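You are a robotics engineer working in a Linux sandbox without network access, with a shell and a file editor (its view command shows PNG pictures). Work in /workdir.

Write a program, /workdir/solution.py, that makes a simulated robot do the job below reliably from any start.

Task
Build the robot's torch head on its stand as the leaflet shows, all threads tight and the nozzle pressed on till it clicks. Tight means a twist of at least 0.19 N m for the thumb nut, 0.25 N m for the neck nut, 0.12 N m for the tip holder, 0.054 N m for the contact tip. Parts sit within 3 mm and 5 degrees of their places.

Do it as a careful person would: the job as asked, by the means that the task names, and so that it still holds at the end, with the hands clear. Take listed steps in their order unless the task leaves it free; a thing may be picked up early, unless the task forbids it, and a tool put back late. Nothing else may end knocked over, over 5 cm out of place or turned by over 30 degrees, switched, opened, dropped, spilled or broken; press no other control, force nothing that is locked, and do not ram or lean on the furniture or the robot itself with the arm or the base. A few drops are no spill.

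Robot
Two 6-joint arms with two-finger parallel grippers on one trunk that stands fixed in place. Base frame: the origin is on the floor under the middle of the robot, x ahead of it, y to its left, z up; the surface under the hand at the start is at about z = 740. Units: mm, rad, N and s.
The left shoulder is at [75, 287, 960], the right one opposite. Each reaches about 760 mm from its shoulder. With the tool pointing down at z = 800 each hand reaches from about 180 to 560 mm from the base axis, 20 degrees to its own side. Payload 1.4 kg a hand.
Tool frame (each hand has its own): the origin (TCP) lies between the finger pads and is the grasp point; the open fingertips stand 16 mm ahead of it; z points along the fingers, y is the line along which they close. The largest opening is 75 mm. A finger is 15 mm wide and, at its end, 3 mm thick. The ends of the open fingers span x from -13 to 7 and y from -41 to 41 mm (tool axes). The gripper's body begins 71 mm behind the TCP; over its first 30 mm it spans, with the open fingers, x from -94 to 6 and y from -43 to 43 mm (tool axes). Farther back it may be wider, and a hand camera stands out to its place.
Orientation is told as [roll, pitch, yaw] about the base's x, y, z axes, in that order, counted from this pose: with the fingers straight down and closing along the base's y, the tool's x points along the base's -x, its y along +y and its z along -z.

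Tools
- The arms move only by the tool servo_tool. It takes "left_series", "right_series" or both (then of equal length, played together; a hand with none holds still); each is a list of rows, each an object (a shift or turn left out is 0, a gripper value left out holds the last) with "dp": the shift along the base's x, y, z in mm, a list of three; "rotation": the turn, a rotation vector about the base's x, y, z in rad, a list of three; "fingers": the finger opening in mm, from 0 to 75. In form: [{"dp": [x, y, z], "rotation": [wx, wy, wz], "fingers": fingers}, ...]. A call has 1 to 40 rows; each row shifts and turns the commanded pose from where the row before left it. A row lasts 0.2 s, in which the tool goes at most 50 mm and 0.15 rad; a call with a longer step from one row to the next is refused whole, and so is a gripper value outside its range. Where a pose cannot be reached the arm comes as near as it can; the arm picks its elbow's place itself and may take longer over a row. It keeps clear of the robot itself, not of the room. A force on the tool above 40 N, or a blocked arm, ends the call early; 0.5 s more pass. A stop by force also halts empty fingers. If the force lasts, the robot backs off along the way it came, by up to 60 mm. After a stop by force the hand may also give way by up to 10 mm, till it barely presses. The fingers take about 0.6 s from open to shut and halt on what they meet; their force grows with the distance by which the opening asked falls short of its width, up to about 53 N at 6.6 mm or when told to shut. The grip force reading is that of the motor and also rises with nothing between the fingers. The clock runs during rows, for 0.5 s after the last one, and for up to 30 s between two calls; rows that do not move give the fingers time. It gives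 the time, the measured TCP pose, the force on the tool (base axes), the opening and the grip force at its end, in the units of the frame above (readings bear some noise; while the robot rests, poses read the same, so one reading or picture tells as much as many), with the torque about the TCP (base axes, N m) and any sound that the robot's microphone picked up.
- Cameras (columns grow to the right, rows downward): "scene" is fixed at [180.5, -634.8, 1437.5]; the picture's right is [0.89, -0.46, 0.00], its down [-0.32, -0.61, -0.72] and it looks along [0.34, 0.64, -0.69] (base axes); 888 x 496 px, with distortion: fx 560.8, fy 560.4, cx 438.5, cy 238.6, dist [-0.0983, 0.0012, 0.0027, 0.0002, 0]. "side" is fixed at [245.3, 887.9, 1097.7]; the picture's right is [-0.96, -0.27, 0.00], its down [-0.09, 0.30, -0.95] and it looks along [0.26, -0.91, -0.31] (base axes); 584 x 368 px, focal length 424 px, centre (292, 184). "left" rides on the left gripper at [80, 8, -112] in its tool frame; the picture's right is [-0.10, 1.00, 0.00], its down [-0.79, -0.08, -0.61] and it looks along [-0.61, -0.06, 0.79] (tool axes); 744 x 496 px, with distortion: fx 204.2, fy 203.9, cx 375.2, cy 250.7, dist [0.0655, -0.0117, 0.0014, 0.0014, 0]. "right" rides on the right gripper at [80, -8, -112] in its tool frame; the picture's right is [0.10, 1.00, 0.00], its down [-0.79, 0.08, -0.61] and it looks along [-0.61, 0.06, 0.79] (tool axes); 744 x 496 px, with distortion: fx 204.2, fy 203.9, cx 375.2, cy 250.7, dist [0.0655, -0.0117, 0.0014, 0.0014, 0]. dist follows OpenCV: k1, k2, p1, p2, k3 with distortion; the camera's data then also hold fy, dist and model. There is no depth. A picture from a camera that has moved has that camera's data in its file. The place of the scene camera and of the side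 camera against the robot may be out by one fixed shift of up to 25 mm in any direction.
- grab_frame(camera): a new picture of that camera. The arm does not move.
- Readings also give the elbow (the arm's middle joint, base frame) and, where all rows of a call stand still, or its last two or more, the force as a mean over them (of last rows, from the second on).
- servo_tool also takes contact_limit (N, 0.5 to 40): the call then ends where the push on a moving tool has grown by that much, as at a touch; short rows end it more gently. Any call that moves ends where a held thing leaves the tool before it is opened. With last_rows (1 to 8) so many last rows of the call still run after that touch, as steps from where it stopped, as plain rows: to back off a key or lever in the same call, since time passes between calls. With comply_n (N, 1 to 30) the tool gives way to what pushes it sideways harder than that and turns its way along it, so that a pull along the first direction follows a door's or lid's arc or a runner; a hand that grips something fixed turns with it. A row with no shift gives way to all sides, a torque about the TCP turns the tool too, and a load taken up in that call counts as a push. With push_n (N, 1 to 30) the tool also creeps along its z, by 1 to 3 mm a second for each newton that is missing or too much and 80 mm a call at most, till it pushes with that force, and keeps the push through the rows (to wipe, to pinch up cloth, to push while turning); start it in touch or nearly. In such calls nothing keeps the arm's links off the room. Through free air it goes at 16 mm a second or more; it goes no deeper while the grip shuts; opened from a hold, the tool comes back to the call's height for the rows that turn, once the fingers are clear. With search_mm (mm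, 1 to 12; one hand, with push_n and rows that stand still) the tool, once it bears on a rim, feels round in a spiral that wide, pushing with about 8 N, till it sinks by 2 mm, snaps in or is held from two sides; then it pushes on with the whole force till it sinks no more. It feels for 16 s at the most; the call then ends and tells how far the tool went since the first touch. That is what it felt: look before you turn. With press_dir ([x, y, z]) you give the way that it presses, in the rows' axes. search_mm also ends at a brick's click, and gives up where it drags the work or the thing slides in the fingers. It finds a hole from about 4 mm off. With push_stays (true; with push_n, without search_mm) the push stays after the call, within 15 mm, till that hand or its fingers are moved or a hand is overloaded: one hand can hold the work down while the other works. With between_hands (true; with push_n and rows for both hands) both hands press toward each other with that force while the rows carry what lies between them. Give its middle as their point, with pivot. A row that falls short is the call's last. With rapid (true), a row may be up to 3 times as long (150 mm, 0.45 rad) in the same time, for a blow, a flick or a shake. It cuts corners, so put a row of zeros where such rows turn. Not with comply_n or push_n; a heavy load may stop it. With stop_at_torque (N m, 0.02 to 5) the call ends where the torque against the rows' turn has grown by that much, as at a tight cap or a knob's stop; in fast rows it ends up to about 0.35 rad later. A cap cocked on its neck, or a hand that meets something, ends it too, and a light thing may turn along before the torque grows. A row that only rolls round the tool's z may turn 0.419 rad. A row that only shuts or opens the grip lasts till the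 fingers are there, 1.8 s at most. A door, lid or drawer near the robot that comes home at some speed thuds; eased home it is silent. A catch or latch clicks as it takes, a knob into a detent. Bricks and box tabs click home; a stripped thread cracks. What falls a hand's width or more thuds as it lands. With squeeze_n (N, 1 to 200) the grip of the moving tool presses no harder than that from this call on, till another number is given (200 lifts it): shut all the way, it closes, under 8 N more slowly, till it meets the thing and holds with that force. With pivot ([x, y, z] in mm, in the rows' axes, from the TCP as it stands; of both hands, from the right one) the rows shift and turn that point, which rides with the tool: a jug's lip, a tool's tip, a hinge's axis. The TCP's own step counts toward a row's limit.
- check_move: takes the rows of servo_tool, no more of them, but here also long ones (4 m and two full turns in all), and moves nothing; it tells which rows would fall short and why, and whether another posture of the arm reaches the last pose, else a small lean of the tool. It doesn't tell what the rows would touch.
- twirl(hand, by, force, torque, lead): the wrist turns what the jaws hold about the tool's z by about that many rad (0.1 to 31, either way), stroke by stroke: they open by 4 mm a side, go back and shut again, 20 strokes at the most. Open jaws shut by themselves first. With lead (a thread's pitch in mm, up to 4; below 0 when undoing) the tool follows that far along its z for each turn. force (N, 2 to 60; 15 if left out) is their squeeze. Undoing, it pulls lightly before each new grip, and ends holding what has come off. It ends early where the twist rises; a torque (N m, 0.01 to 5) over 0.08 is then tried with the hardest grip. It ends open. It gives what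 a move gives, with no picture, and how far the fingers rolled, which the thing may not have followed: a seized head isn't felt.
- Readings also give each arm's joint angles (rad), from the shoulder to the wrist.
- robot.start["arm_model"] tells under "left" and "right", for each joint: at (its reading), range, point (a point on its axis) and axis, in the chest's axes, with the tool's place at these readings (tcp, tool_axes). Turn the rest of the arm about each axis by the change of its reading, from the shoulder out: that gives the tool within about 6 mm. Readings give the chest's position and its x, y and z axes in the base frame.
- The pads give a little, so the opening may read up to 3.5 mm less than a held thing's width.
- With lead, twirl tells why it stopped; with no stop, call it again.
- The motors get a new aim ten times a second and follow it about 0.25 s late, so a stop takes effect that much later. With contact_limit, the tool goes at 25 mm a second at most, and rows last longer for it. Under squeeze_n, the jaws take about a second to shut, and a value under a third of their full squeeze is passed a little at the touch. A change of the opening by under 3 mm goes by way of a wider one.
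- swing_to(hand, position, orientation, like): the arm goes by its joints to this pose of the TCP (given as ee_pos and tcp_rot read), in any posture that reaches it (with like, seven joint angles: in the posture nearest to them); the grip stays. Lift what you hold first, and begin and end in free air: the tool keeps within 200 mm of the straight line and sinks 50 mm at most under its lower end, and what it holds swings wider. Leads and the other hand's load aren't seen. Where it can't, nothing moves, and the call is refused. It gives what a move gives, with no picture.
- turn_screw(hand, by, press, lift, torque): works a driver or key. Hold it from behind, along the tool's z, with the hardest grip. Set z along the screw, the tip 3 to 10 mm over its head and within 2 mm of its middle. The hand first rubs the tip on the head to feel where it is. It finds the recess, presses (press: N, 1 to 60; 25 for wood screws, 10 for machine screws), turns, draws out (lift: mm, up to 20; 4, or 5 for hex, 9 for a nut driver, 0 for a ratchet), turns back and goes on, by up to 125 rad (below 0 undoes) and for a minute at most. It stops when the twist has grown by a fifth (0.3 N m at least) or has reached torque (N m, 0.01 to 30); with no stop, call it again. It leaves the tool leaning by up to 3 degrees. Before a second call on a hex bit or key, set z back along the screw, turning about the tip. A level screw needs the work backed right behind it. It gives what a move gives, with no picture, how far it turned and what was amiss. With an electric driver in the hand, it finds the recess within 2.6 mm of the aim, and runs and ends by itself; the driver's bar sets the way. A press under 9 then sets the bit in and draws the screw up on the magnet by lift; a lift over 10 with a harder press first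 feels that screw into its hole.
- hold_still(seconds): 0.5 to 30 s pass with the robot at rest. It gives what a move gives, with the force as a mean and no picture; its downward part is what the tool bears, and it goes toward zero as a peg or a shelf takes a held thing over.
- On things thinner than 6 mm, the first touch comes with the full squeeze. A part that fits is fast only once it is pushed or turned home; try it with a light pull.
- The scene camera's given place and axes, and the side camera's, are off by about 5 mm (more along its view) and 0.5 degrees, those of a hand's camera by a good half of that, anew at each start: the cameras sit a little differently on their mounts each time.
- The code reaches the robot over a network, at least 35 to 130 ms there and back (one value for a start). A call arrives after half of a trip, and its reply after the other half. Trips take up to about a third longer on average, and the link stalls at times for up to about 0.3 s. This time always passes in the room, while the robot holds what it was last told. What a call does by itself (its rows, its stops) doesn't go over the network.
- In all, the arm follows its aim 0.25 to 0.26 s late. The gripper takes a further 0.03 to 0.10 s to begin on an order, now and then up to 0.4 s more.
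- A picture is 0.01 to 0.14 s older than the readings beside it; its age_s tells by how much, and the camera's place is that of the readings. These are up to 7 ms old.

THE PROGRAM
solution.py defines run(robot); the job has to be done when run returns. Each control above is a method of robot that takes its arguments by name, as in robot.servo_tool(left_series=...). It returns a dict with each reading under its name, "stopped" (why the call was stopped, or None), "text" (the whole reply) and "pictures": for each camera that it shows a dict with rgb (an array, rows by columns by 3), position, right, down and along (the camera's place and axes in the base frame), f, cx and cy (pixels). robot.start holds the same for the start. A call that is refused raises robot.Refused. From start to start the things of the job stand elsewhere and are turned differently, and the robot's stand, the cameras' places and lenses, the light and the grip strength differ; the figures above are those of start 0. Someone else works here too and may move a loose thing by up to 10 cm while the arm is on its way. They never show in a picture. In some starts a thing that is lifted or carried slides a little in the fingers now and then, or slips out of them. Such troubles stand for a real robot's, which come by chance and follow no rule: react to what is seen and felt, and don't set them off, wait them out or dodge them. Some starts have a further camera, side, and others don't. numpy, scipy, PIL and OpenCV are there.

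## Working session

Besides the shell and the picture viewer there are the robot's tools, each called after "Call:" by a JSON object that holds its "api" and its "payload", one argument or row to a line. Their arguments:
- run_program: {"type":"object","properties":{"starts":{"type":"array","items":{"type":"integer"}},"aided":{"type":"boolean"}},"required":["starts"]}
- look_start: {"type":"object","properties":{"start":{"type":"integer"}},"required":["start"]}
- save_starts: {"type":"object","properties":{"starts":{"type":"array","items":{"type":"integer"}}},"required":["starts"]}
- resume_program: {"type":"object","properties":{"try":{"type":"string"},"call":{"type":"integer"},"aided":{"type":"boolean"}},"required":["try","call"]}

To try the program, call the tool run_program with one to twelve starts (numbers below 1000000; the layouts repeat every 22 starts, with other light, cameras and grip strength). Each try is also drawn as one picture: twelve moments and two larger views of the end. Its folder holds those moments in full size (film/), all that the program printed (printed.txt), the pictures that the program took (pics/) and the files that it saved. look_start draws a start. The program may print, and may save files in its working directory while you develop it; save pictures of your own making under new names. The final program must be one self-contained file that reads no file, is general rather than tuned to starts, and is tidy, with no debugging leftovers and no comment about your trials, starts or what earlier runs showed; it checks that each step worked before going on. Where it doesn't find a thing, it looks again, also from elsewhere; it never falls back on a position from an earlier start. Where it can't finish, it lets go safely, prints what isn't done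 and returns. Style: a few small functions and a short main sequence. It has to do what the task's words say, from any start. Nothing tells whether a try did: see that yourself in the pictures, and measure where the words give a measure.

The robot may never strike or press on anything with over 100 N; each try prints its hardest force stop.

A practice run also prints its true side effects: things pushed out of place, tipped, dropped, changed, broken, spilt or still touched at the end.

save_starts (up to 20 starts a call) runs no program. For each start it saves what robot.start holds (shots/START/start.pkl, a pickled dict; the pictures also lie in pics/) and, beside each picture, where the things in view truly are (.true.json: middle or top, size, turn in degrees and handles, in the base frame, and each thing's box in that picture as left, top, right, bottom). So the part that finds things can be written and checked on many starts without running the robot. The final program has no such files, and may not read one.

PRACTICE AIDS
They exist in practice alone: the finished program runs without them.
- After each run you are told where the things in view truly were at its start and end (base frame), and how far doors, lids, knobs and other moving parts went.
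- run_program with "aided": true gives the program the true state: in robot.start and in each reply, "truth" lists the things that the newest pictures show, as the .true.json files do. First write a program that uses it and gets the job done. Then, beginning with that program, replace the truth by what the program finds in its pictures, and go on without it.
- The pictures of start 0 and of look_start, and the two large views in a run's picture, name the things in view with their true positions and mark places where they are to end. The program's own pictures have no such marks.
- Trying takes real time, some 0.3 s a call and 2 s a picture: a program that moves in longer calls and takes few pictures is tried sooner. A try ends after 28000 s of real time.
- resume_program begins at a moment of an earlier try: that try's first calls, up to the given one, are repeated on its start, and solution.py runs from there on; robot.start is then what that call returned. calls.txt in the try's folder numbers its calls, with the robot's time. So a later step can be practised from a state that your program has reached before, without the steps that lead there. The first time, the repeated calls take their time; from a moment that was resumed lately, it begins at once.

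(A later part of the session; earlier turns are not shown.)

```bash
cd /workdir && cat src/h_cell.py src/e_parts.py
```

```text
# ---------------------------------------------------------------- the work cell

class Cell:
    """Both arms, the bench and the places of all things on it."""

    def __init__(self, robot):
        self.arms = [Arm(robot, side) for side in ("left", "right")]
        self.leaflet, self.stand, self.rack, *self.parts = self.all = kit()
        self.bench, self.dice, self.daring = None, np.random.default_rng(0), 0.0

    @property
    def next_part(self):
        return next(part for part in self.parts if not part.done)

    @property
    def clicks(self):
        return sum(arm.clicks for arm in self.arms)

    def other(self, arm):
        return self.arms[self.arms[0] is arm]

    def things(self, *but):
        return [part.thing for part in self.all if part.pose is not None and part not in but]

    def near(self, point, radius, *but):
        return [thing for thing in self.things(*but) if distance_to(*thing, point[None])[0] < radius]

    def seat(self, part):
        """Where the part belongs: on the studs, or on the torch body."""
        base = self.stand if self.parts.index(part) < 4 else self.parts[1]
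        x, y, _ = attach(base.pose, standing(part.stud, 0, 0))[0]
        return standing(x, y, TABLE + part.seat, heading(base.pose))

    def on_torch(self, part):
        return part.pose is not None and not tilted(part.pose) and norm((part.pose[0] - self.seat(part)[0])[:2]) < 6

    def whim(self):
        """An extra cost that makes each new attempt at a step go another way."""
        return self.dice.uniform(0, self.daring)

    def see(self, arm, moved=True):
        """A picture from the hand, placed on the bench's grain; the arm learns from it where it is."""
        if moved:
            arm.offset = np.zeros(6)
        view = arm.look()
        if moved and self.bench:
            view.agreement = self.bench.place(view)
            arm.trust(view)
        view.hands = [(hand_shape(a.opening), a.pose) for a in self.arms]
        return view

    def gaps(self, arm, opening):
        """A function of the arm's angles: where the tool is, the least gap to anything, and that to the bench."""
        other, things = self.other(arm), self.things() + [PLATFORM]
        own = np.vstack([hand_balls(HOME, opening), *(shape_balls(*thing) for thing in arm.load(HOME))])
        bulk = coarse_balls(HOME, opening)
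        theirs = np.vstack([coarse_balls(other.pose, other.opening), link_balls(other, other.q)])

        def at(q):
            pose, links = arm.pose_at(q), link_balls(arm, q)
            balls = np.vstack([placed(own, pose), links])
            between_arms = apart(np.vstack([placed(bulk, pose), links]), theirs) - 26
            return pose[0], min(room(balls, things), between_arms), headroom(balls)

        return at

    def route(self, arm, goal, opening, effort=120):
        """Poses along a clear way to the goal, or None. It grows from both ends, first upward, then toward random poses."""
        gaps, roots, dice = self.gaps(arm, opening), [arm.q, arm.reach(goal, 0)], np.random.default_rng(0)
        if roots[1] is None:
            return None
        ends = [gaps(q) for q in roots]

        def clear(q):
            if q is None:
                return False
            at, spare, height = gaps(q)
            return (spare > min(14, *(end[1] - 1.5 + 0.15 * norm(at - end[0]) for end in ends))
                    and height > min(85, *(end[2] - 3 + 1.5 * norm((at - end[0])[:2]) for end in ends)))

        trees = []
        for root, end in zip(roots, (arm.pose, goal)):
            heights = range(12, 130 if end[0][2] < TABLE + 170 or gaps(root)[1] < 25 else 0, 12)
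            rising = [root, *itertools.takewhile(clear, (arm.reach(lifted(end, z), 0.7) for z in heights))]
            pause = 2 * len(trees)
            trees.append([rising[:count] + [rising[count - 1]] * pause for count in range(len(rising), 0, -3)])
        for attempt in range(effort):
            via = trees[attempt][0][-1] if attempt < 2 else arm.reach(pose_between(arm, arm.pose, goal, dice))
            if via is None:
                continue
            met = []
            for tree in trees:
                way = tree[0] if attempt < 6 else min(tree, key=lambda way: pace(way[-1], via) + 0.2 * len(way))
                steps = np.linspace(way[-1], via, pace(way[-1], via) + 1)
                tree.append(way + list(itertools.takewhile(clear, steps)))
                met.append(len(tree[-1]) == len(way) + len(steps))
            if all(met):
                return [arm.pose_at(q) for q in trees[0][-1][1:] + trees[1][-1][::-1]]

    def travel(self, arm, goal, fingers=None):
        """Takes the hand to the goal by a way that is clear. Fingers open before it and narrow after it."""
        opening = max(arm.opening, min(fingers or 0, FULL_OPEN))
        path = self.route(arm, goal, opening)
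        if path is None:
            raise Trouble(f"no clear way for the {arm.side} hand to {goal[0].round()}")
        if opening > arm.opening + 1:
            arm.grip(opening)
        self.run(arm, path)
        if fingers is not None and fingers < opening - 1:
            arm.grip(fingers)

    def run(self, arm, path):
        stopped = arm.follow(path)
        if stopped or norm(arm.pose[0] - path[-1][0]) > 25:
            raise Trouble(f"the {arm.side} arm did not get through: {stopped}")

    def park(self, arm):
        goal = np.array([230.0, 530 * arm.sign, 990]), tool_axes(0.9 * arm.sign, 0.1)
        if norm(arm.pose[0] - goal[0]) > 30:
            self.travel(arm, goal)

    def watch(self, worker, tools, point):
        """Sets the free hand's camera where it sees the point from the side of the worker's, clear of these tool poses."""
        arm = self.other(worker)
        mount = arm.camera_pose(HOME, arm.errors)
        busy = np.vstack([np.vstack([coarse_balls(tool, worker.opening + 10), link_balls(worker, worker.reach(tool))])
                          for tool in tools])
        hiding = [(hand_shape(worker.opening), tools[0]), *self.near(point, 150)]
        options = []
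        for bearing, distance, height in itertools.product(np.arange(-2.2, 2.3, 0.15), (130, 160, 190, 230, 280), (20, 50, 90)):
            eye = point - [distance * np.cos(bearing), distance * np.sin(bearing), -height]
            across = abs(np.sin(bearing - tool_yaw(tools[0])))
            if across < 0.55 or (eye[1] - point[1]) * arm.sign < -40:
                continue
            ray = point + np.linspace(25, 120, 20)[:, None] * (eye - point) / norm(eye - point)
            free = np.clip(min(distance_to(*thing, ray).min() for thing in hiding) / 8, 0, 1)
            for pitch, aside in itertools.product((0.15, 0.4, 0.65, 0.85), (-0.9, -0.6, 0, 0.6, 0.9)):
                axes = tool_axes(bearing + aside, pitch)
                x, y, depth = (point - eye) @ axes @ mount[1]
                if free and abs(x) < 1.2 * depth and -0.85 * depth < y < (-0.25 if abs(x) < 0.75 * depth else 0.2) * depth:
                    options.append((free * across / depth * (1 - height / 400), (eye - axes @ mount[0], axes)))
        arm.grip(10)
        gaps = self.gaps(arm, 10)
        for _, pose in sorted(options, key=lambda option: -option[0] * (1 + 0.2 * self.whim())):
            if (apart(coarse_balls(pose, 10), busy) > 40 and (q := arm.reach(pose)) is not None
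                    and apart(link_balls(arm, q), busy) > 40 and min(gaps(q)[1:] - np.array([20, 30])) > 0
                    and (path := self.route(arm, pose, 10, 30))):
                self.run(arm, path)
                return arm

    def register(self, view, point, things, others=(), radius=45):
        """Shifts a view across its line of sight till these things, round the point, stand where they are known to be."""
        sight = (point - view.pose[0]) / norm(point - view.pose[0])
        across = np.cross(sight, UP) / norm(np.cross(sight, UP))
        spread = 0.7 * np.vstack([np.c_[across, np.cross(sight, across)], np.zeros((3, 2))])
        step, score = fit(things, [view], spread, others=others, within=(point, radius))
        view.pose = shifted(view.pose, -step[:3])
        view.arm.trust(view)
        view.registered = step[:3], score

    def gauge(self, arm, point, watcher, anew=False):
        """Measures how the held part lies in the fingers and against what stands at the point; gives the hand's picture."""
        views = [self.see(arm)] + ([self.see(watcher, anew)] if watcher else [])
        things, slack = self.near(point, 45), 2 if anew else 0.7
        for view in views[:1 + anew] if things else []:
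            self.register(view, point, things, arm.load(arm.pose), 30 + max(15, arm.holds.radius))
        tool = arm.pose
        (shape, pose), (x, y, z) = arm.load(tool)[0], tool[1].T
        turns = [0.012 * y, 0.004 * np.cross(y, UP), 0.004 * UP][:3 if arm.holds.period else 2]
        spread = np.array([[*x, 0, 0, 0], [*z, 0, 0, 0], [*(0.3 * y), 0, 0, 0],
                           *([*np.cross(axis, pose[0] - tool[0] - 10 * z), *axis] for axis in turns)]).T
        guess, score = pose, 0
        for size in (slack, [2.5, 2.5, 1, 8, 2, 2], [6, 6, 1, 18, 6, 10]):
            if np.max(size) < 10 or score < 0.5:
                found = fitted(shape, guess, views, spread * np.resize(size, len(spread.T)), others=things)
                pose, score = found if found[1] > score + 0.025 else (pose, score)
        before, arm.held = arm.held, attach(inverse(tool), pose)
        note("gauge", views, [(shape, pose), *things], (point, 45), score, gap(before, arm.held))
        if score < 0.42:
            raise Trouble(f"the {arm.holds.name} is not in the fingers as it was")
        return views[0]


# ---------------------------------------------------------------- the parts

def tube(radius, low, high, **more):
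    return Solid([(radius, low), (radius, high)], **more)


def hole(radius, height, **more):
    return tube(radius, height - 0.01, height, **more)


@dataclass(eq=False)
class Part:
    """A thing on the bench. Heights on the stand and in the rack are those of its foot over the bench."""
    name: str
    colours: str
    shape: list
    low: float = 0          # the fingertips' height over its foot
    width: float = 0        # between the fingers
    entry: float = 0        # where it first meets what is built
    seat: float = 0         # where it ends
    free: float = 0         # how far over the seat its thread or its catch takes
    lead: float = 0         # the thread's pitch
    tight: float = 0        # the twist that the thread needs, in N m
    stud: float = 0         # its place along the stand
    slot: tuple = ()        # its place along the rack and its height there
    period: float = 0       # the turn after which it looks the same; 0 if it is round
    pose: tuple = None
    done: bool = False

    @property
    def radius(self):
        return max(solid.extent[0] for solid in self.shape)

    @property
    def height(self):
        return max(solid.extent[1] for solid in self.shape)

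    @property
    def top(self):
        return shape_balls(*self.thing)[:, 2].max()

    @property
    def bottom(self):
        return shape_balls(*self.thing)[:, 2].min()

    @property
    def squeeze(self):
        """The grip at which the fingers slip at about twice the twist that is needed."""
        return 4200 * self.tight / self.width

    @property
    def thing(self):
        return self.shape, self.pose

    def size(self, pose):
        """The radius of the room that it takes up on the bench."""
        return np.hypot(self.radius, self.height / 2) if tilted(pose) else self.radius

    def at(self, height, x=0, pose=None):
        """The point at this height of the part's own."""
        return attach(pose or self.pose, standing(x, 0, height))[0]

    def rests(self):
        """The poses, with its middle over the origin, in which a round part can lie on its side or stand on its head."""
        outline = np.vstack([np.c_[side * (solid.radii + solid.core[0]), solid.heights]
                             for solid in self.shape for side in (1, -1)])
        hull, middle = ConvexHull(outline), np.array([0, self.height / 2])
        headed = len(self.shape) > 1 and self.height < 2 * self.radius
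        for (a, b), (ny, nz, depth) in zip(outline[hull.simplices], hull.equations):
            share = (middle - a) @ (b - a) / norm(b - a) ** 2
            if self.period < np.pi and (ny < -0.5 or headed and nz > 0.99) and -0.15 < share < 1.15:
                axes = turn([np.arctan2(-ny, -nz), 0, 0])
                yield np.array([0, -axes[1, 2] * self.height / 2, -depth]), axes


def kit():
    """The leaflet, the stand, the rack, and the parts in the leaflet's order."""
    studs = [(50, 0), (-50, 0)]
    return [
        Part("leaflet", "white", [Wedge((0, -4, 200, -215, 215), (270, 130, 160, -215, 215))]),
        Part("stand", "brown black white red pink",
             [tube(3, 0, 9.7, core=(87, 42)), tube(23.8, 9.7, 27.7, core=(42, 0)),
              *(tube(3.6, 27.7, 61.5, at=stud) for stud in studs)], period=np.pi),
        Part("rack", "brown black brass", [tube(0.5, 0, 41.5, core=(83.7, 19.5))], period=np.pi),
        Part("insulating plate", "brown pink",
             [tube(24, 0, 10, core=(42, 0)), hole(7.7, 10), *(hole(4.2, 10, at=stud) for stud in studs)],
             low=2.5, width=48, entry=61.5, seat=27.7, period=np.pi),
        Part("torch body", "white brass black",
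             [tube(24, 0, 7.7, core=(42, 0)), tube(20, 7.7, 39.7), tube(14, 39.7, 51.7),
              hole(0.4, 51.7, core=(6.7, 6.7)), *(hole(4.2, 7.7, at=stud) for stud in studs)],
             low=18, width=40, entry=61.5, seat=37.7, period=np.pi),
        *(Part("thumb nut", "black", [tube(7.5, 0, 8), tube(11.8, 8, 17.5, bore=4.25)],
               low=6, width=23.6, entry=61.5, seat=45.2, free=7.6, lead=1.25, tight=0.19, stud=x) for x, _ in studs),
        Part("rubber boot", "black", [tube(25.3, 0, 29.7, bore=20.7)], low=12, width=50.6, entry=77.4, seat=46.1),
        Part("torch neck", "white brass",
             [tube(0.4, 0, 18, core=(6.3, 6.3)), tube(12, 18, 21.5), tube(8.75, 21.5, 63), tube(6.5, 63, 77),
              tube(4.75, 77, 88, bore=3)], low=36, width=17.5, entry=89.4, seat=72, slot=(60, 24), period=np.pi / 2),
        Part("neck nut", "red", [tube(18.7, 0, 18.4, bore=9.2), hole(14, 0.01)],
             low=4, width=37.4, entry=120, seat=79.6, free=5.7, lead=1.5, tight=0.25),
        Part("wire liner", "brass blue", [tube(2, 0, 38), tube(4.3, 38, 48)],
             low=40, width=8.3, entry=160, seat=122, slot=(0, 4)),
        Part("insulator sleeve", "white", [tube(14.4, 0, 2.7), tube(11.6, 2.7, 13.7, bore=7.2)],
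             low=5.5, width=23.2, entry=149.5, seat=135.8),
        Part("tip holder", "brass", [tube(8.2, 0, 23.8), tube(5, 23.8, 35.6, bore=3)],
             low=8, width=16.4, entry=170, seat=149.7, free=4, lead=1.0, tight=0.12),
        Part("gas diffuser", "pink", [tube(9.9, 0, 11.3, bore=5.7)], low=3, width=19.8, entry=185.3, seat=173.3),
        Part("contact tip", "brown", [tube(2.7, 0, 7), Solid([(4.75, 7), (4.75, 24), (2.5, 31)])],
             low=11, width=9.5, entry=185.3, seat=178.4, free=3.8, lead=1.0, tight=0.054, slot=(-55, 35)),
        Part("gas nozzle", "brown", [Solid([(14.2, 0), (14.2, 47), (9.6, 73.8)], bore=7.7)],
             low=28, width=28.4, entry=184.8, seat=140, free=7),
    ]
```

```bash
cd /workdir && cat src/d_shape.py src/g_plan.py
```

```text
# ---------------------------------------------------------------- shapes, and fitting them to pictures

class Solid:
    """An upright solid: a profile of (radius, height) swept round a rectangle of half sizes core."""

    def __init__(self, profile, core=(0, 0), at=(0, 0), bore=0.0):
        self.radii, self.heights = np.array(profile, float).T
        self.core, self.at, self.bore = np.array(core, float), np.array(at, float), bore
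        self.extent = norm(self.core + np.abs(self.at)) + self.radii.max(), self.heights[-1]
        rims = [*profile, (bore, self.heights[-1])] if bore else profile
        self.rims = np.vstack([self.rim(*rim) for rim in rims])

    def rim(self, radius, height):
        """Points and tangents round the solid."""
        angles = (np.arange(80) + 0.5) * np.pi / 40
        ring = np.c_[np.cos(angles), np.sin(angles)]
        loop = radius * ring + self.core * np.sign(ring) + self.at
        loop = np.vstack([loop, loop[:1]])
        length = np.r_[0, np.cumsum(norm(np.diff(loop, axis=0), axis=1))]
        along = np.arange(0.3, length[-1] - 0.3, max(1.2, length[-1] / 150))
        here, ahead = (np.c_[np.interp(s, length, loop[:, 0]), np.interp(s, length, loop[:, 1]), 0 * s + height]
                       for s in (along, along + 0.1))
        return np.hstack([here, (ahead - here) * 10])

    def edges(self, eye):
        """The rims and the sides' outlines from an eye."""
        z = np.arange(self.heights[0] + 0.9, self.heights[-1] - 0.5, 1.2)
        radius = np.interp(z, self.heights, self.radii)
        slope = np.clip((np.interp(z + 0.01, self.heights, self.radii) - radius) / 0.01, -1, 1)
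        found = [self.rims]
        for corner in np.unique(self.core * [[1, 1], [1, -1], [-1, 1], [-1, -1]] + 0.0, axis=0) + self.at:
            away = eye[:2] - corner
            cosine = (radius + slope * (eye[2] - z)) / norm(away)
            for side in (1, -1):
                angle = np.arctan2(away[1], away[0]) + side * np.arccos(np.clip(cosine, -1, 1))
                ring = np.c_[np.cos(angle), np.sin(angle)]
                edge = np.c_[corner + radius[:, None] * ring, z, slope[:, None] * ring, 0 * z + 1]
                found.append(edge[np.abs(cosine) < 1])
        return np.vstack(found)

    def distance(self, x, y, z):
        """Roughly how far points lie outside the solid (below zero within it)."""
        if self.at.any() or self.core.any():
            x, y = (np.maximum(np.abs(side - at) - core, 0) for side, at, core in zip((x, y), self.at, self.core))
        radius = self.radii[0] if self.radii[0] == self.radii[-1] else np.interp(z, self.heights, self.radii)
        side, end = np.sqrt(x * x + y * y) - radius, np.maximum(self.heights[0] - z, z - self.heights[-1])
        return np.where((side > 0) & (end > 0), np.sqrt(side * side + end * end), np.maximum(side, end))


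class Wedge:
    """The convex solid round some upright rectangles, each given as (z, x from, x to, y from, y to)."""

    def __init__(self, *levels):
        corners = np.array([(x, y, z) for z, *sides in levels for x in sides[:2] for y in sides[2:]])
        self.planes = np.unique(ConvexHull(corners).equations.round(6), axis=0)
        self.extent = norm(corners[:, :2], axis=1).max(), corners[:, 2].max()

    def distance(self, x, y, z):
        return functools.reduce(np.maximum, (a * x + b * y + c * z + d for a, b, c, d in self.planes.tolist()))


@functools.lru_cache
def hand_shape(opening):
    fingers = [Wedge((17, -6, 7, side * opening / 2, side * (opening / 2 + 4)),
                     (-72, -72, 7, side * opening / 2, side * (opening / 2 + 38))) for side in (1, -1)]
    return [*fingers, Wedge((-68, -95, 7, -46, 46), (-105, -95, 7, -46, 46)), tube(30, -260, -100, at=(-44, 0))]


def distance_to(shape, pose, points):
    own = local(pose, points)
    return functools.reduce(np.minimum, (solid.distance(*own) for solid in shape))


def standing(x, y, z, yaw=0.0):
    return np.array([x, y, z], float), turn([0, 0, yaw])


def heading(pose):
    return np.arctan2(pose[1][1, 0] - pose[1][0, 1], pose[1][0, 0] + pose[1][1, 1])


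def visible_edges(things, view, others=(), within=None):
    """Points on the things' edges that the view shows, and the normals of these edges in the picture.

    A thing is a pair (shape, pose); others only hide, and within is a ball (middle, radius) to keep to.
    """
    edges = np.vstack([solid.edges((view.pose[0] - at) @ axes).reshape(-1, 2, 3) @ axes.T + [at, 0 * at]
                       for shape, (at, axes) in things for solid in shape])
    if within is not None:
        edges = edges[norm(edges[:, 0] - within[0], axis=1) < within[1]]
    pixels = view.project(edges[:, 0])
    along = view.project(edges[:, 0] + 0.1 * edges[:, 1]) - pixels
    seen = np.all((pixels > 4) & (pixels < np.subtract(view.raw.shape[1::-1], 5)), axis=1) & (norm(along, axis=1) > 1e-3)
    points, along = edges[seen, 0], along[seen]
    rays = view.pose[0] - points
    steps = np.minimum(np.r_[0, np.geomspace(0.8, 200, 36)] / norm(rays, axis=1, keepdims=True), 0.8)
    rays = points[:, None] + steps[..., None] * rays[:, None]
    for thing in [*things, *others, *view.hands]:
        if distance_to(*thing, rays[::15, ::2]).min(initial=99) < 15:
            seen = distance_to(*thing, rays).min(1) > -0.3
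            points, along, rays = points[seen], along[seen], rays[seen]
    return points, along[:, ::-1] * [1, -1] / norm(along, axis=1, keepdims=True)


@functools.lru_cache(maxsize=5)
def slopes(view):
    """The products of the picture's slopes along columns and rows, with hue counting more than brightness."""
    tone = cv2.transform(blur(np.sqrt(view.rgb + 2), 0.7), 2.5 * np.eye(3) - 0.5)
    gx, gy = (cv2.Sobel(tone, -1, *way, ksize=1, scale=0.5) for way in ((1, 0), (0, 1)))
    return cv2.merge([cv2.transform(product, np.ones((1, 3))) for product in (gx * gx, 2 * gx * gy, gy * gy)])


def contrast(view, pixels, normals):
    """How sharply the colour changes at these pixels along these normals."""
    xx, xy, yy = np.moveaxis(sample(slopes(view), pixels), -1, 0)
    nx, ny = normals[..., 0], normals[..., 1]
    return np.sqrt(np.maximum(xx * nx * nx + xy * nx * ny + yy * ny * ny, 0))


def displaced(pose, step, about):
    """The pose after a step that turns about another point."""
    axes = turn(step[3:])
    return about + step[:3] + axes @ (pose[0] - about), axes @ pose[1]


def edge_scores(things, views, steps, **seeing):
    """For each small step of the things, the share of their edges that the views bear out."""
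    total, count = np.zeros(len(steps)), 0
    for view in views:
        points, normals = visible_edges(things, view, **seeing)
        points, normals = points[::len(points) // 250 + 1], normals[::len(points) // 250 + 1]
        ways = np.r_[np.eye(3)[:, None] + 0 * points, np.cross(np.eye(3)[:, None], points - things[0][1][0])]
        tried = points + np.tensordot(steps, ways, 1)
        strength = contrast(view, view.project(tried.astype(np.float32)), normals.astype(np.float32))
        total, count = total + (strength / (strength + 0.8)).sum(1), count + len(points)
    return total / max(count, 30 * len(views))


def fit(things, views, spread, **seeing):
    """The step, about the first thing's origin, after which the things' edges match the views best, and its score.

    The columns of spread are the steps (shift and turn) by which the things are likely to be off.
    """
    ways, origin = spread.shape[1], things[0][1][0]
    tries = np.random.default_rng(0).normal(size=(min(5 ** (ways + 1), 1500), ways))
    scores = edge_scores(things, views, tries @ spread.T, **seeing)
    x = tries[np.argmax(scores - 0.004 * (tries ** 2).sum(1))]
    offsets = np.arange(-3.5, 3.6, 0.25)
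    for width in (1.2, 0.8, 0.6):
        now = [(shape, displaced(pose, spread @ x, origin)) for shape, pose in things]
        rows, strengths = [], []
        for view in views:
            points, normals = visible_edges(now, view, **seeing)
            pixels, slope = derivative(lambda d: view.project(
                points + spread[:3] @ d + np.cross(spread[3:] @ d, points - now[0][1][0])), np.zeros(ways))
            rows.append(np.einsum("ni,nij->nj", normals, slope))
            strengths.append(contrast(view, pixels[:, None] + offsets[:, None] * normals[:, None], normals[:, None]))
        rows, strengths, step = np.vstack(rows), np.vstack(strengths) ** 2, np.zeros(ways)
        for _ in range(12):
            weights = strengths * np.exp(-0.5 * ((offsets - (rows @ step)[:, None]) / width) ** 2)
            total = weights.sum(1) + 1e-9
            trust = total / (total + 2.5 * width) / 1.5
            pull = rows.T @ (trust * (weights @ offsets) / total) - x
            step = np.linalg.solve((rows.T * trust) @ rows + np.eye(ways), pull)
        x = x + step
    now = [(shape, displaced(pose, spread @ x, origin)) for shape, pose in things]
    return spread @ x, edge_scores(now, views, np.zeros((1, 6)), **seeing)[0]


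def fitted(shape, pose, views, spread, **seeing):
    step, score = fit([(shape, pose)], views, spread, **seeing)
    return moved(pose, step), score


def leeway(*sizes):
    """A spread for fit: so far along x, y, z and about them."""
    return np.diag(np.r_[sizes, [0] * (6 - len(sizes))])[:, np.flatnonzero(sizes)]


# ---------------------------------------------------------------- room to move

PLATFORM = [tube(1, 0, 115, core=(160, 460))], standing(0, 0, TABLE)


def finger_balls():
    """Points on a finger, from its pad outward: rows of x, y, z and radius."""
    balls = []
    for z in [16, 12, 8, 4, 0, -5, -10, -16, -22, -30, -38, -46, -54, -62, -70]:
        far = np.interp(z, [-56, -40, 16], [-94, -55, -5])
        balls += [(x, y, z, 0) for x in np.linspace(far, 6, int((6 - far) / (6 - z / 8)) + 2)
                  for y in (0, 3 + 0.35 * (16 - z))]
    return np.array(balls)


FINGER = finger_balls()
PALM = np.array([(x, y, -86, 17) for x in np.linspace(-80, -8, 4) for y in (-30, 0, 30)]
                + [(-44, 0, z, 33) for z in (-120, -150, -180)]
                + [(x, 0, -118, 9) for x in range(-10, 70, 12)]
                + [(x, y, z, 10) for x, z in ((83, -110), (92, -117), (85, -126), (76, -119)) for y in (-14, 0, 14)])


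def placed(balls, pose):
    return np.c_[balls[:, :3] @ pose[1].T + pose[0], balls[:, 3]]


def hand_balls(pose, opening):
    finger = FINGER + [0, opening / 2, 0, 0]
    return placed(np.vstack([finger, finger * [1, -1, 1, 1], PALM]), pose)


def coarse_balls(pose, opening):
    fingers = [(x, side * (opening / 2 + r / 3), z, r) for side in (1, -1)
               for x, z, r in ((0, 8, 11), (-6, -10, 17), (-14, -35, 25), (-45, -50, 27))]
    return placed(np.vstack([fingers, PALM + [0, 0, 0, 5]]), pose)


def link_balls(arm, q):
    places = arm.chain.forward(q)[1]
    along = places[:3] + np.array([0.25, 0.5, 0.75, 1])[:, None, None] * np.diff(places, axis=0)
    return np.c_[along.reshape(-1, 3), np.full(12, 48)]


def shape_balls(shape, pose):
    points = np.vstack([solid.rims[::4, :3] for solid in shape])
    return placed(np.c_[points, 0 * points[:, 0]], pose)


def room(balls, things, least=25.0):
    """The least gap between these balls and the things, if it is under the one given."""
    lowest = headroom(balls) + TABLE
    for shape, pose in things:
        size, top = map(max, zip(*(solid.extent for solid in shape)))
        if tilted(pose):
            size = top = np.hypot(size, top)
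        if lowest - pose[0][2] - top > least:
            continue
        away = balls[:, :3] - pose[0]
        near = balls[np.maximum(np.hypot(away[:, 0], away[:, 1]) - size, away[:, 2] - top) - balls[:, 3] < least]
        if len(near):
            least = min(least, (distance_to(shape, pose, near[:, :3]) - near[:, 3]).min())
    return least


def headroom(balls):
    return (balls[:, 2] - balls[:, 3]).min() - TABLE


def apart(a, b):
    """The least gap between two sets of balls."""
    return (cdist(a[:, :3], b[:, :3]) - a[:, None, 3] - b[None, :, 3]).min()


def grip_pose(point, yaw, pitch):
    """The tool's pose with the fingertips on both sides of an upright line, and their lowest corner level with point."""
    axes = tool_axes(yaw, pitch)
    return point + UP * (5 * np.cos(pitch) + max(8 * np.sin(pitch), -4 * np.sin(pitch))) - axes @ [-1, 0, 11], axes


def fingertip(pose):
    """The lowest corner of the shut fingertips."""
    return min((pose[0] + pose[1] @ [x, y, 16] for x in (-5, 7) for y in (-3, 3)), key=lambda corner: corner[2])


def turned(pose, angle, about):
    return displaced(pose, np.r_[0, 0, 0, UP * angle], about)


def tool_yaw(pose):
    return np.arctan2(-pose[1][0, 1], pose[1][1, 1])


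def tool_pitch(pose):
    return np.arctan2(-pose[1][2, 0], -pose[1][2, 2])


def arc(pose, about, angle, drop=0.0):
    """Poses along a turn about an upright line."""
    n = int(abs(angle) / 0.13) + 1
    return [lifted(turned(pose, angle * (i + 1) / n, about), -drop * (i + 1) / n) for i in range(n)]


def pace(a, b):
    """The number of rows in which an arm goes from these angles to those."""
    return int(np.abs((b - a) * [30, 25, 20, 1 / WRIST_PACE, 10, 9]).max()) + 1


def pose_between(arm, a, b, dice):
    """A random pose that may serve on the way from a to b."""
    share = dice.uniform(-0.2, 1.2)
    bearing = arm.bearing(a[0]) + share * (arm.bearing(b[0]) - arm.bearing(a[0])) + dice.normal(0, 0.15)
    xy = arm.chain.base[:2] + dice.uniform(300, 600) * np.array([np.cos(bearing), np.sin(bearing)])
    z = max(a[0][2], b[0][2]) + dice.uniform(-20, 130)
    return np.r_[xy, z], tool_axes(bearing + dice.normal(0, 0.4), dice.uniform(0.1, 0.95))
```

```bash
cd /workdir && cat src/a_geom.py src/b_arm.py
```

```text
"""Builds the robot torch head on its stand, in the order of the leaflet.

Lengths are mm and angles rad. A pose is a pair (position, rotation matrix) in the bench's frame.
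"""
import functools
import itertools
import operator
from dataclasses import dataclass

import cv2
import numpy as np
from scipy import ndimage
from scipy.spatial import ConvexHull
from scipy.spatial.distance import cdist
from scipy.spatial.transform import Rotation

TABLE = 740.0
UP = np.array([0.0, 0.0, 1.0])
DOWN = np.diag([-1.0, 1.0, -1.0])
HOME = np.zeros(3), np.eye(3)
norm, first = np.linalg.norm, operator.itemgetter(0)


class Trouble(Exception):
    """A step that did not work out."""


# ---------------------------------------------------------------- geometry

def turn(vector):
    return cv2.Rodrigues(np.asarray(vector, float))[0]


def turn_between(a, b):
    """The rotation vector that takes the axes a to the axes b."""
    m = b @ a.T
    sine = np.array([m[2, 1] - m[1, 2], m[0, 2] - m[2, 0], m[1, 0] - m[0, 1]]) / 2
    size = np.sqrt(sine @ sine) + 1e-12
    return sine * (np.arctan2(size, (m.trace() - 1) / 2) / size)


def tool_axes(yaw, pitch):
    """Fingers that close along a level line and lean from straight down toward the heading yaw."""
    return turn([0, 0, yaw]) @ turn([0, -pitch, 0]) @ DOWN


def gap(a, b):
    """The shift and the turn from pose a to pose b, as six numbers."""
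    return np.r_[b[0] - a[0], turn_between(a[1], b[1])]


def moved(pose, step):
    return pose[0] + step[:3], turn(step[3:]) @ pose[1]


def shifted(pose, shift):
    return pose[0] + shift, pose[1]


def lifted(pose, by):
    return shifted(pose, UP * by)


def attach(pose, inner):
    return pose[0] + pose[1] @ inner[0], pose[1] @ inner[1]


def local(pose, points):
    """The x, the y and the z of points in the pose's own axes."""
    at, axes = (part.astype(points.dtype) for part in pose)
    return (axes.T @ points.reshape(-1, 3).T - (at @ axes)[:, None]).reshape(3, *points.shape[:-1])


def inverse(pose):
    return -pose[1].T @ pose[0], pose[1].T


def line(a, b, mm, rad):
    """Poses from a (left out) to b, at most so far apart."""
    step = gap(a, b)
    n = int(max(norm(step[:3]) / mm, norm(step[3:]) / rad)) + 1
    return [moved(a, step * (i + 1) / n) for i in range(n)]


def tilted(pose):
    return pose[1][2, 2] < 0.95


def lying(pose):
    return abs(pose[1][2, 2]) < 0.95


def wrapped(angle, period=2 * np.pi):
    return (angle + period / 2) % period - period / 2


def derivative(function, x, step=1e-4):
    """The value of a function of a vector, and its Jacobian."""
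    value = function(x)
    return value, np.stack([(function(x + step * e) - value) / step for e in np.eye(len(x))], -1)


# ---------------------------------------------------------------- pictures

class View:
    """A picture with the pose of its camera."""

    def __init__(self, picture):
        self.raw, self.gain = np.asarray(picture["rgb"], np.uint8), np.ones(3, np.float32)
        axes = np.array([picture["right"], picture["down"], picture["along"]], float).T
        self.pose = np.array(picture["position"], float), Rotation.from_matrix(axes).as_matrix()
        self.focal = float(picture["f"]), float(picture.get("fy", picture["f"]))
        self.centre = float(picture["cx"]), float(picture["cy"])
        self.dist = [float(term) for term in picture.get("dist", [0] * 5)]
        self.hands = []

    @property
    def rgb(self):
        return self.raw * self.gain

    def project(self, points):
        x, y, depth = local(self.pose, points)
        x, y = (side / np.maximum(depth, 1) for side in (x, y))
        r2 = x * x + y * y
        k1, k2, p1, p2, _ = self.dist
        gain = 1 + r2 * (k1 + r2 * k2) + 2 * (p1 * y + p2 * x)
        column = np.where((r2 < 4.2) & (depth > 1), (x * gain + p2 * r2) * self.focal[0] + self.centre[0], -1e4)
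        return np.stack([column, (y * gain + p1 * r2) * self.focal[1] + self.centre[1]], -1)

    def sight(self, points):
        """Directions to points in the camera's axes, at unit depth."""
        q = (points - self.pose[0]) @ self.pose[1]
        return q / q[..., 2:]


def sample(image, pixels, outside=0):
    """The image's values at pixels of any shape."""
    flat = pixels.reshape(-1, 2).astype(np.float32)
    padded = np.vstack([flat, np.zeros((1024 - len(flat) % 1024, 2), np.float32)]).reshape(-1, 1024, 2)
    values = cv2.remap(image, padded, None, cv2.INTER_LINEAR, borderValue=(outside,) * 4)
    return values.reshape(-1, *image.shape[2:])[:len(flat)].reshape(pixels.shape[:-1] + image.shape[2:])


def blur(image, sigma):
    return cv2.GaussianBlur(image, (0, 0), sigma)


def disc(radius):
    return cv2.getStructuringElement(cv2.MORPH_ELLIPSE, (2 * radius + 1,) * 2)


# ---------------------------------------------------------------- the arms

# An arm's errors: joint zeros, camera shift and turn, base shift and tilt, sag of joints 2 to 5 per N m,
# and how much more the elbow stays bent than it reads when the arm is nearly straight.
USUAL_ERRORS = np.r_[np.radians(np.r_[0, 0.7, [0] * 14, -0.9, 0.015, 0.01, 0.56, 0.76]), 0.003]
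ERROR_SPREAD = np.r_[0.03, 0.012, 0.015, 0.05, 0.025, 0.04, [2.8] * 3, [0.004] * 3, [2.5] * 3, 0.004, 0.008,
                     0.0003, 0.0007, 0.002, 0.003, 0.01]
FOLD = np.array([0, -0.49, 1, -0.51, 0, 0])
SHOULDER, WRIST = np.array([20, 0, 40.9]), np.array([-44, 0, -166.3])
LINKS = np.array([264.0, 252.24, 74.0])
LINK_WEIGHTS = np.array([14.4, 9.6, 4.6, 3.9, 6.9])
STICKING = np.radians([0.03, 0.15, 0.03, 0.42, 0.35, 0.5])
WRIST_PACE = 0.065      # per row; a faster wrist trails behind the other joints
FULL_OPEN = 75.0


class Chain:
    """An arm's kinematics, as its motors read them and as they truly are.

    Its angles are the bearing, the three bends in the arm's plane, the wrist's swing out of it, and the roll.
    """

    def __init__(self, model, chest):
        joints = [0, 1, 3, 4, 5, 6]
        self.base = np.array(model["point"][0]) + chest
        q = self.solve((np.array(model["tcp"]) + chest, np.transpose(model["tool_axes"])))
        signs = np.sign(np.sum(np.array(model["axis"])[joints] * self.forward(q)[2], axis=1))
        self.range = np.sort((np.array(model["range"]).T - model["at"])[:, joints] * signs + q, axis=0)

    def forward(self, q):
        """The tool's pose; the places of shoulder, elbow, forearm's end and wrist; the joints' axes."""
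        slopes, swung = np.cumsum(q[1:4]), turn(UP * q[0])
        places = self.base + np.cumsum([SHOULDER, *(LINKS * [np.sin(slopes), 0 * slopes, np.cos(slopes)]).T], 0) @ swung.T
        bent = swung @ turn([0, slopes[2] - np.pi, 0])
        axes = bent @ turn([q[4], 0, 0]) @ turn(UP * q[5]) @ DOWN
        return (places[3] - axes @ WRIST, axes), places, np.array([UP, *[swung[:, 1]] * 3, bent[:, 0], -axes[:, 2]])

    def solve(self, pose):
        """The angles that reach the pose, or None."""
        wrist = pose[0] + pose[1] @ WRIST - self.base
        bearing = np.arctan2(wrist[1], wrist[0])
        m = turn(-UP * bearing) @ pose[1] @ DOWN
        slope = np.arctan2(m[0, 2], m[2, 2]) + np.pi
        out = np.hypot(*wrist[:2]) - SHOULDER[0] - LINKS[2] * np.sin(slope)
        up = wrist[2] - SHOULDER[2] - LINKS[2] * np.cos(slope)
        cosine = (out ** 2 + up ** 2 - LINKS[:2] @ LINKS[:2]) / (2 * LINKS[0] * LINKS[1])
        if abs(cosine) > 1.0005:
            return None
        elbow = np.arccos(np.clip(cosine, -1, 1))
        lean = np.arctan2(out, up) - np.arctan2(LINKS[1] * np.sin(elbow), LINKS[0] + LINKS[1] * np.cos(elbow))
        return np.array([bearing, lean, elbow, slope - lean - elbow, -np.arcsin(m[1, 2]), np.arctan2(m[1, 0], m[1, 1])])

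    def bending(self, q, errors):
        """By how much the joints truly stand off their readings."""
        tool, places, axes = self.forward(q)
        masses = np.vstack([(places[:3] + places[1:]) / 2, tool[0] + [[-44, 0, -130], [-40, 0, -90]] @ tool[1].T])
        levers = np.array([LINK_WEIGHTS[i:] @ (masses[i:] - places[i]) for i in range(4)]) / 1000
        return errors[:6] + np.r_[0, errors[17:21] * (levers[:, 0] * axes[1:5, 1] - levers[:, 1] * axes[1:5, 0]), 0]

    def true_pose(self, q, errors):
        q = q + FOLD * (np.sqrt(abs(q[2] ** 2 + errors[21] / max(q[2], 0.2) ** 2)) - q[2])
        return displaced(self.forward(q + self.bending(q, errors))[0], np.r_[errors[12:17], 0], self.base)

    def true_solve(self, pose, errors):
        q = self.solve(displaced(shifted(pose, -errors[12:15]), np.r_[0, 0, 0, -errors[15:17], 0], self.base))
        if q is not None:
            q = q - self.bending(q - errors[:6], errors)
            if q[2] > 0 and q[2] ** 4 > 4 * errors[21]:
                return q + FOLD * (np.sqrt((q[2] ** 2 + np.sqrt(q[2] ** 4 - 4 * errors[21])) / 2) - q[2])


class Arm:
    """One arm, told and asked in true poses."""

    def __init__(self, robot, side):
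        self.robot, self.side, self.sign = robot, side, 1 if side == "left" else -1
        self.chain = Chain(robot.start["arm_model"][side], np.array(robot.start["chest position"]))
        self.errors, self.offset, self.clicks = USUAL_ERRORS, np.zeros(6), 0
        self.mount = self.holds = self.held = self.width = None
        self.note(robot.start)
        self.command = self.read_pose

    def note(self, reply):
        self.reply = reply
        self.read_pose = self.read("ee_pos"), Rotation.from_euler("xyz", self.read("tcp_rot")).as_matrix() @ DOWN
        self.q = self.chain.solve(self.read_pose)

    def read(self, name):
        return np.array(self.reply[f"{self.side}_{name}"], float)

    @property
    def pose(self):
        return self.pose_at(self.q)

    @property
    def opening(self):
        return float(self.read("opening"))

    def pose_at(self, q):
        return moved(self.chain.true_pose(q, self.errors), self.offset)

    @property
    def foot(self):
        """Where the foot of the held part is."""
        return attach(self.pose, self.held)[0]

    def bearing(self, point):
        return np.arctan2(point[1] - self.chain.base[1], point[0] - self.chain.base[0])

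    def outward(self, point):
        return turn(UP * self.bearing(point))[:, 0]

    def load(self, pose):
        """What the hand holds, as a list of things, with the tool at this pose."""
        return [] if self.holds is None else [(self.holds.shape, attach(pose, self.held))]

    def reach(self, pose, margin=1.0):
        """The angles that reach the pose at ease, or None."""
        q = self.chain.true_solve(moved(pose, -self.offset), self.errors)
        spare = margin * np.array([0.1, 0.1, 0.2, 0.07, 0.1, 0.08])
        low, high = self.chain.range[0] + spare, self.chain.range[1] - spare
        if q is not None and self.flex(q) > 0.25 * margin and np.all((low < q) & (q < high)):
            return q

    def flex(self, q):
        """How far the elbow is from the straightest that it gets."""
        return q[2] - np.sqrt(max(self.errors[21], 0)) / q[2]

    def camera_pose(self, tool, errors):
        return attach(tool, (self.mount[0] + errors[6:9], turn(errors[9:12]) @ self.mount[1]))

    def trust(self, view):
        """Takes the view's pose as the truth about the hand."""
        tool = attach(view.pose, inverse(self.camera_pose(HOME, self.errors)))
        self.offset = gap(self.chain.true_pose(self.q, self.errors), tool)

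    def send(self, aims, wait=0, fingers=None, **options):
        """Leads the command through these joint angles, then rests for some rows; tells why it stopped, if it did."""
        rows, command = [], self.command
        for q in aims:
            for pose in line(command, self.chain.forward(q)[0], 45, 0.14):
                step = gap(command, pose)
                rows.append({"dp": step[:3].round(1).tolist(), "rotation": step[3:].round(3).tolist()})
                command = moved(command, np.r_[rows[-1]["dp"], rows[-1]["rotation"]])
        rows += [{"dp": [0, 0, 0]} for _ in range(wait)]
        if fingers is not None:
            rows[0]["fingers"] = float(fingers)
        for done in range(0, len(rows), 40):
            self.note(self.robot.servo_tool(**{f"{self.side}_series": rows[done:done + 40]}, **options))
            text = self.reply["text"]
            stopped = self.reply["stopped"] or next((sign for sign in ("out of reach", "leant on") if sign in text), None)
            self.clicks += any(row.startswith("heard") and ("snap" in row or "click" in row) for row in text.split("\n"))
            self.command = self.read_pose if stopped else command
            if self.holds and (self.opening < max(self.width - 4, 1) or "left the tool" in text):
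                lost, self.holds = self.holds, None
                raise Trouble(f"the {lost.name} has left the fingers")
            if stopped:
                return stopped

    def grip(self, opening, squeeze=200):
        self.send([], 1, fingers=min(opening, FULL_OPEN), squeeze_n=squeeze)

    def follow(self, poses, wait=3, **options):
        """Goes through true poses, ahead of each joint by what its friction holds back."""
        aims, q = [], self.q
        for pose in poses:
            last, q = q, self.reach(pose, 0)
            if q is None:
                raise Trouble(f"the {self.side} arm does not reach {pose[0].round()}")
            rows = int(abs(q[3] - last[3]) / WRIST_PACE) + 1
            aims += list(np.linspace(last, q, rows + 1)[1:] + STICKING * np.clip((q - last) / 0.002, -1, 1))
        return self.send(aims, wait, **options)

    def go(self, pose, mm=12, rad=0.1, **options):
        return self.follow(line(self.pose, pose, mm, rad), **options)

    def nudge(self, shift, drop):
        """Goes on downward, and shifts the tool a little by the two joints that stick least."""
        slope = derivative(lambda q: self.chain.forward(q)[0][0], self.q)[1]
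        bend = np.linalg.solve(slope[:2, [0, 2]], shift)
        q = self.chain.solve(lifted(self.command, -drop - slope[2, 2] * bend[1]))
        if q is None:
            raise Trouble(f"the {self.side} arm is at the end of its reach")
        q[[0, 2]] += bend
        return self.send([q], 1)

    def relax(self):
        """Stops pressing on what the hand has met."""
        self.send([self.q], 2)

    def settle(self, goal, within=1.0, tries=3):
        """Brings the free hand to the pose, and learns from each miss where its command stands."""
        for attempt in range(tries):
            miss = gap(self.pose, goal)
            if norm(miss[:3]) < within and norm(miss[3:]) < 0.025:
                return
            if attempt and norm(miss[:3]) < 25:
                self.command = moved(self.command, -0.4 * miss)
            self.go(goal)

    def look(self):
        """A picture from the hand, placed by the kinematics."""
        view = View(self.robot.grab_frame(camera=self.side)["pictures"][self.side])
        if self.mount is None:
            self.mount = attach(inverse(self.read_pose), view.pose)
        view.arm, view.q = self, self.chain.solve(attach(view.pose, inverse(self.mount)))
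        view.pose = self.camera_pose(self.pose_at(view.q), self.errors)
        balance(view)
        return view
```

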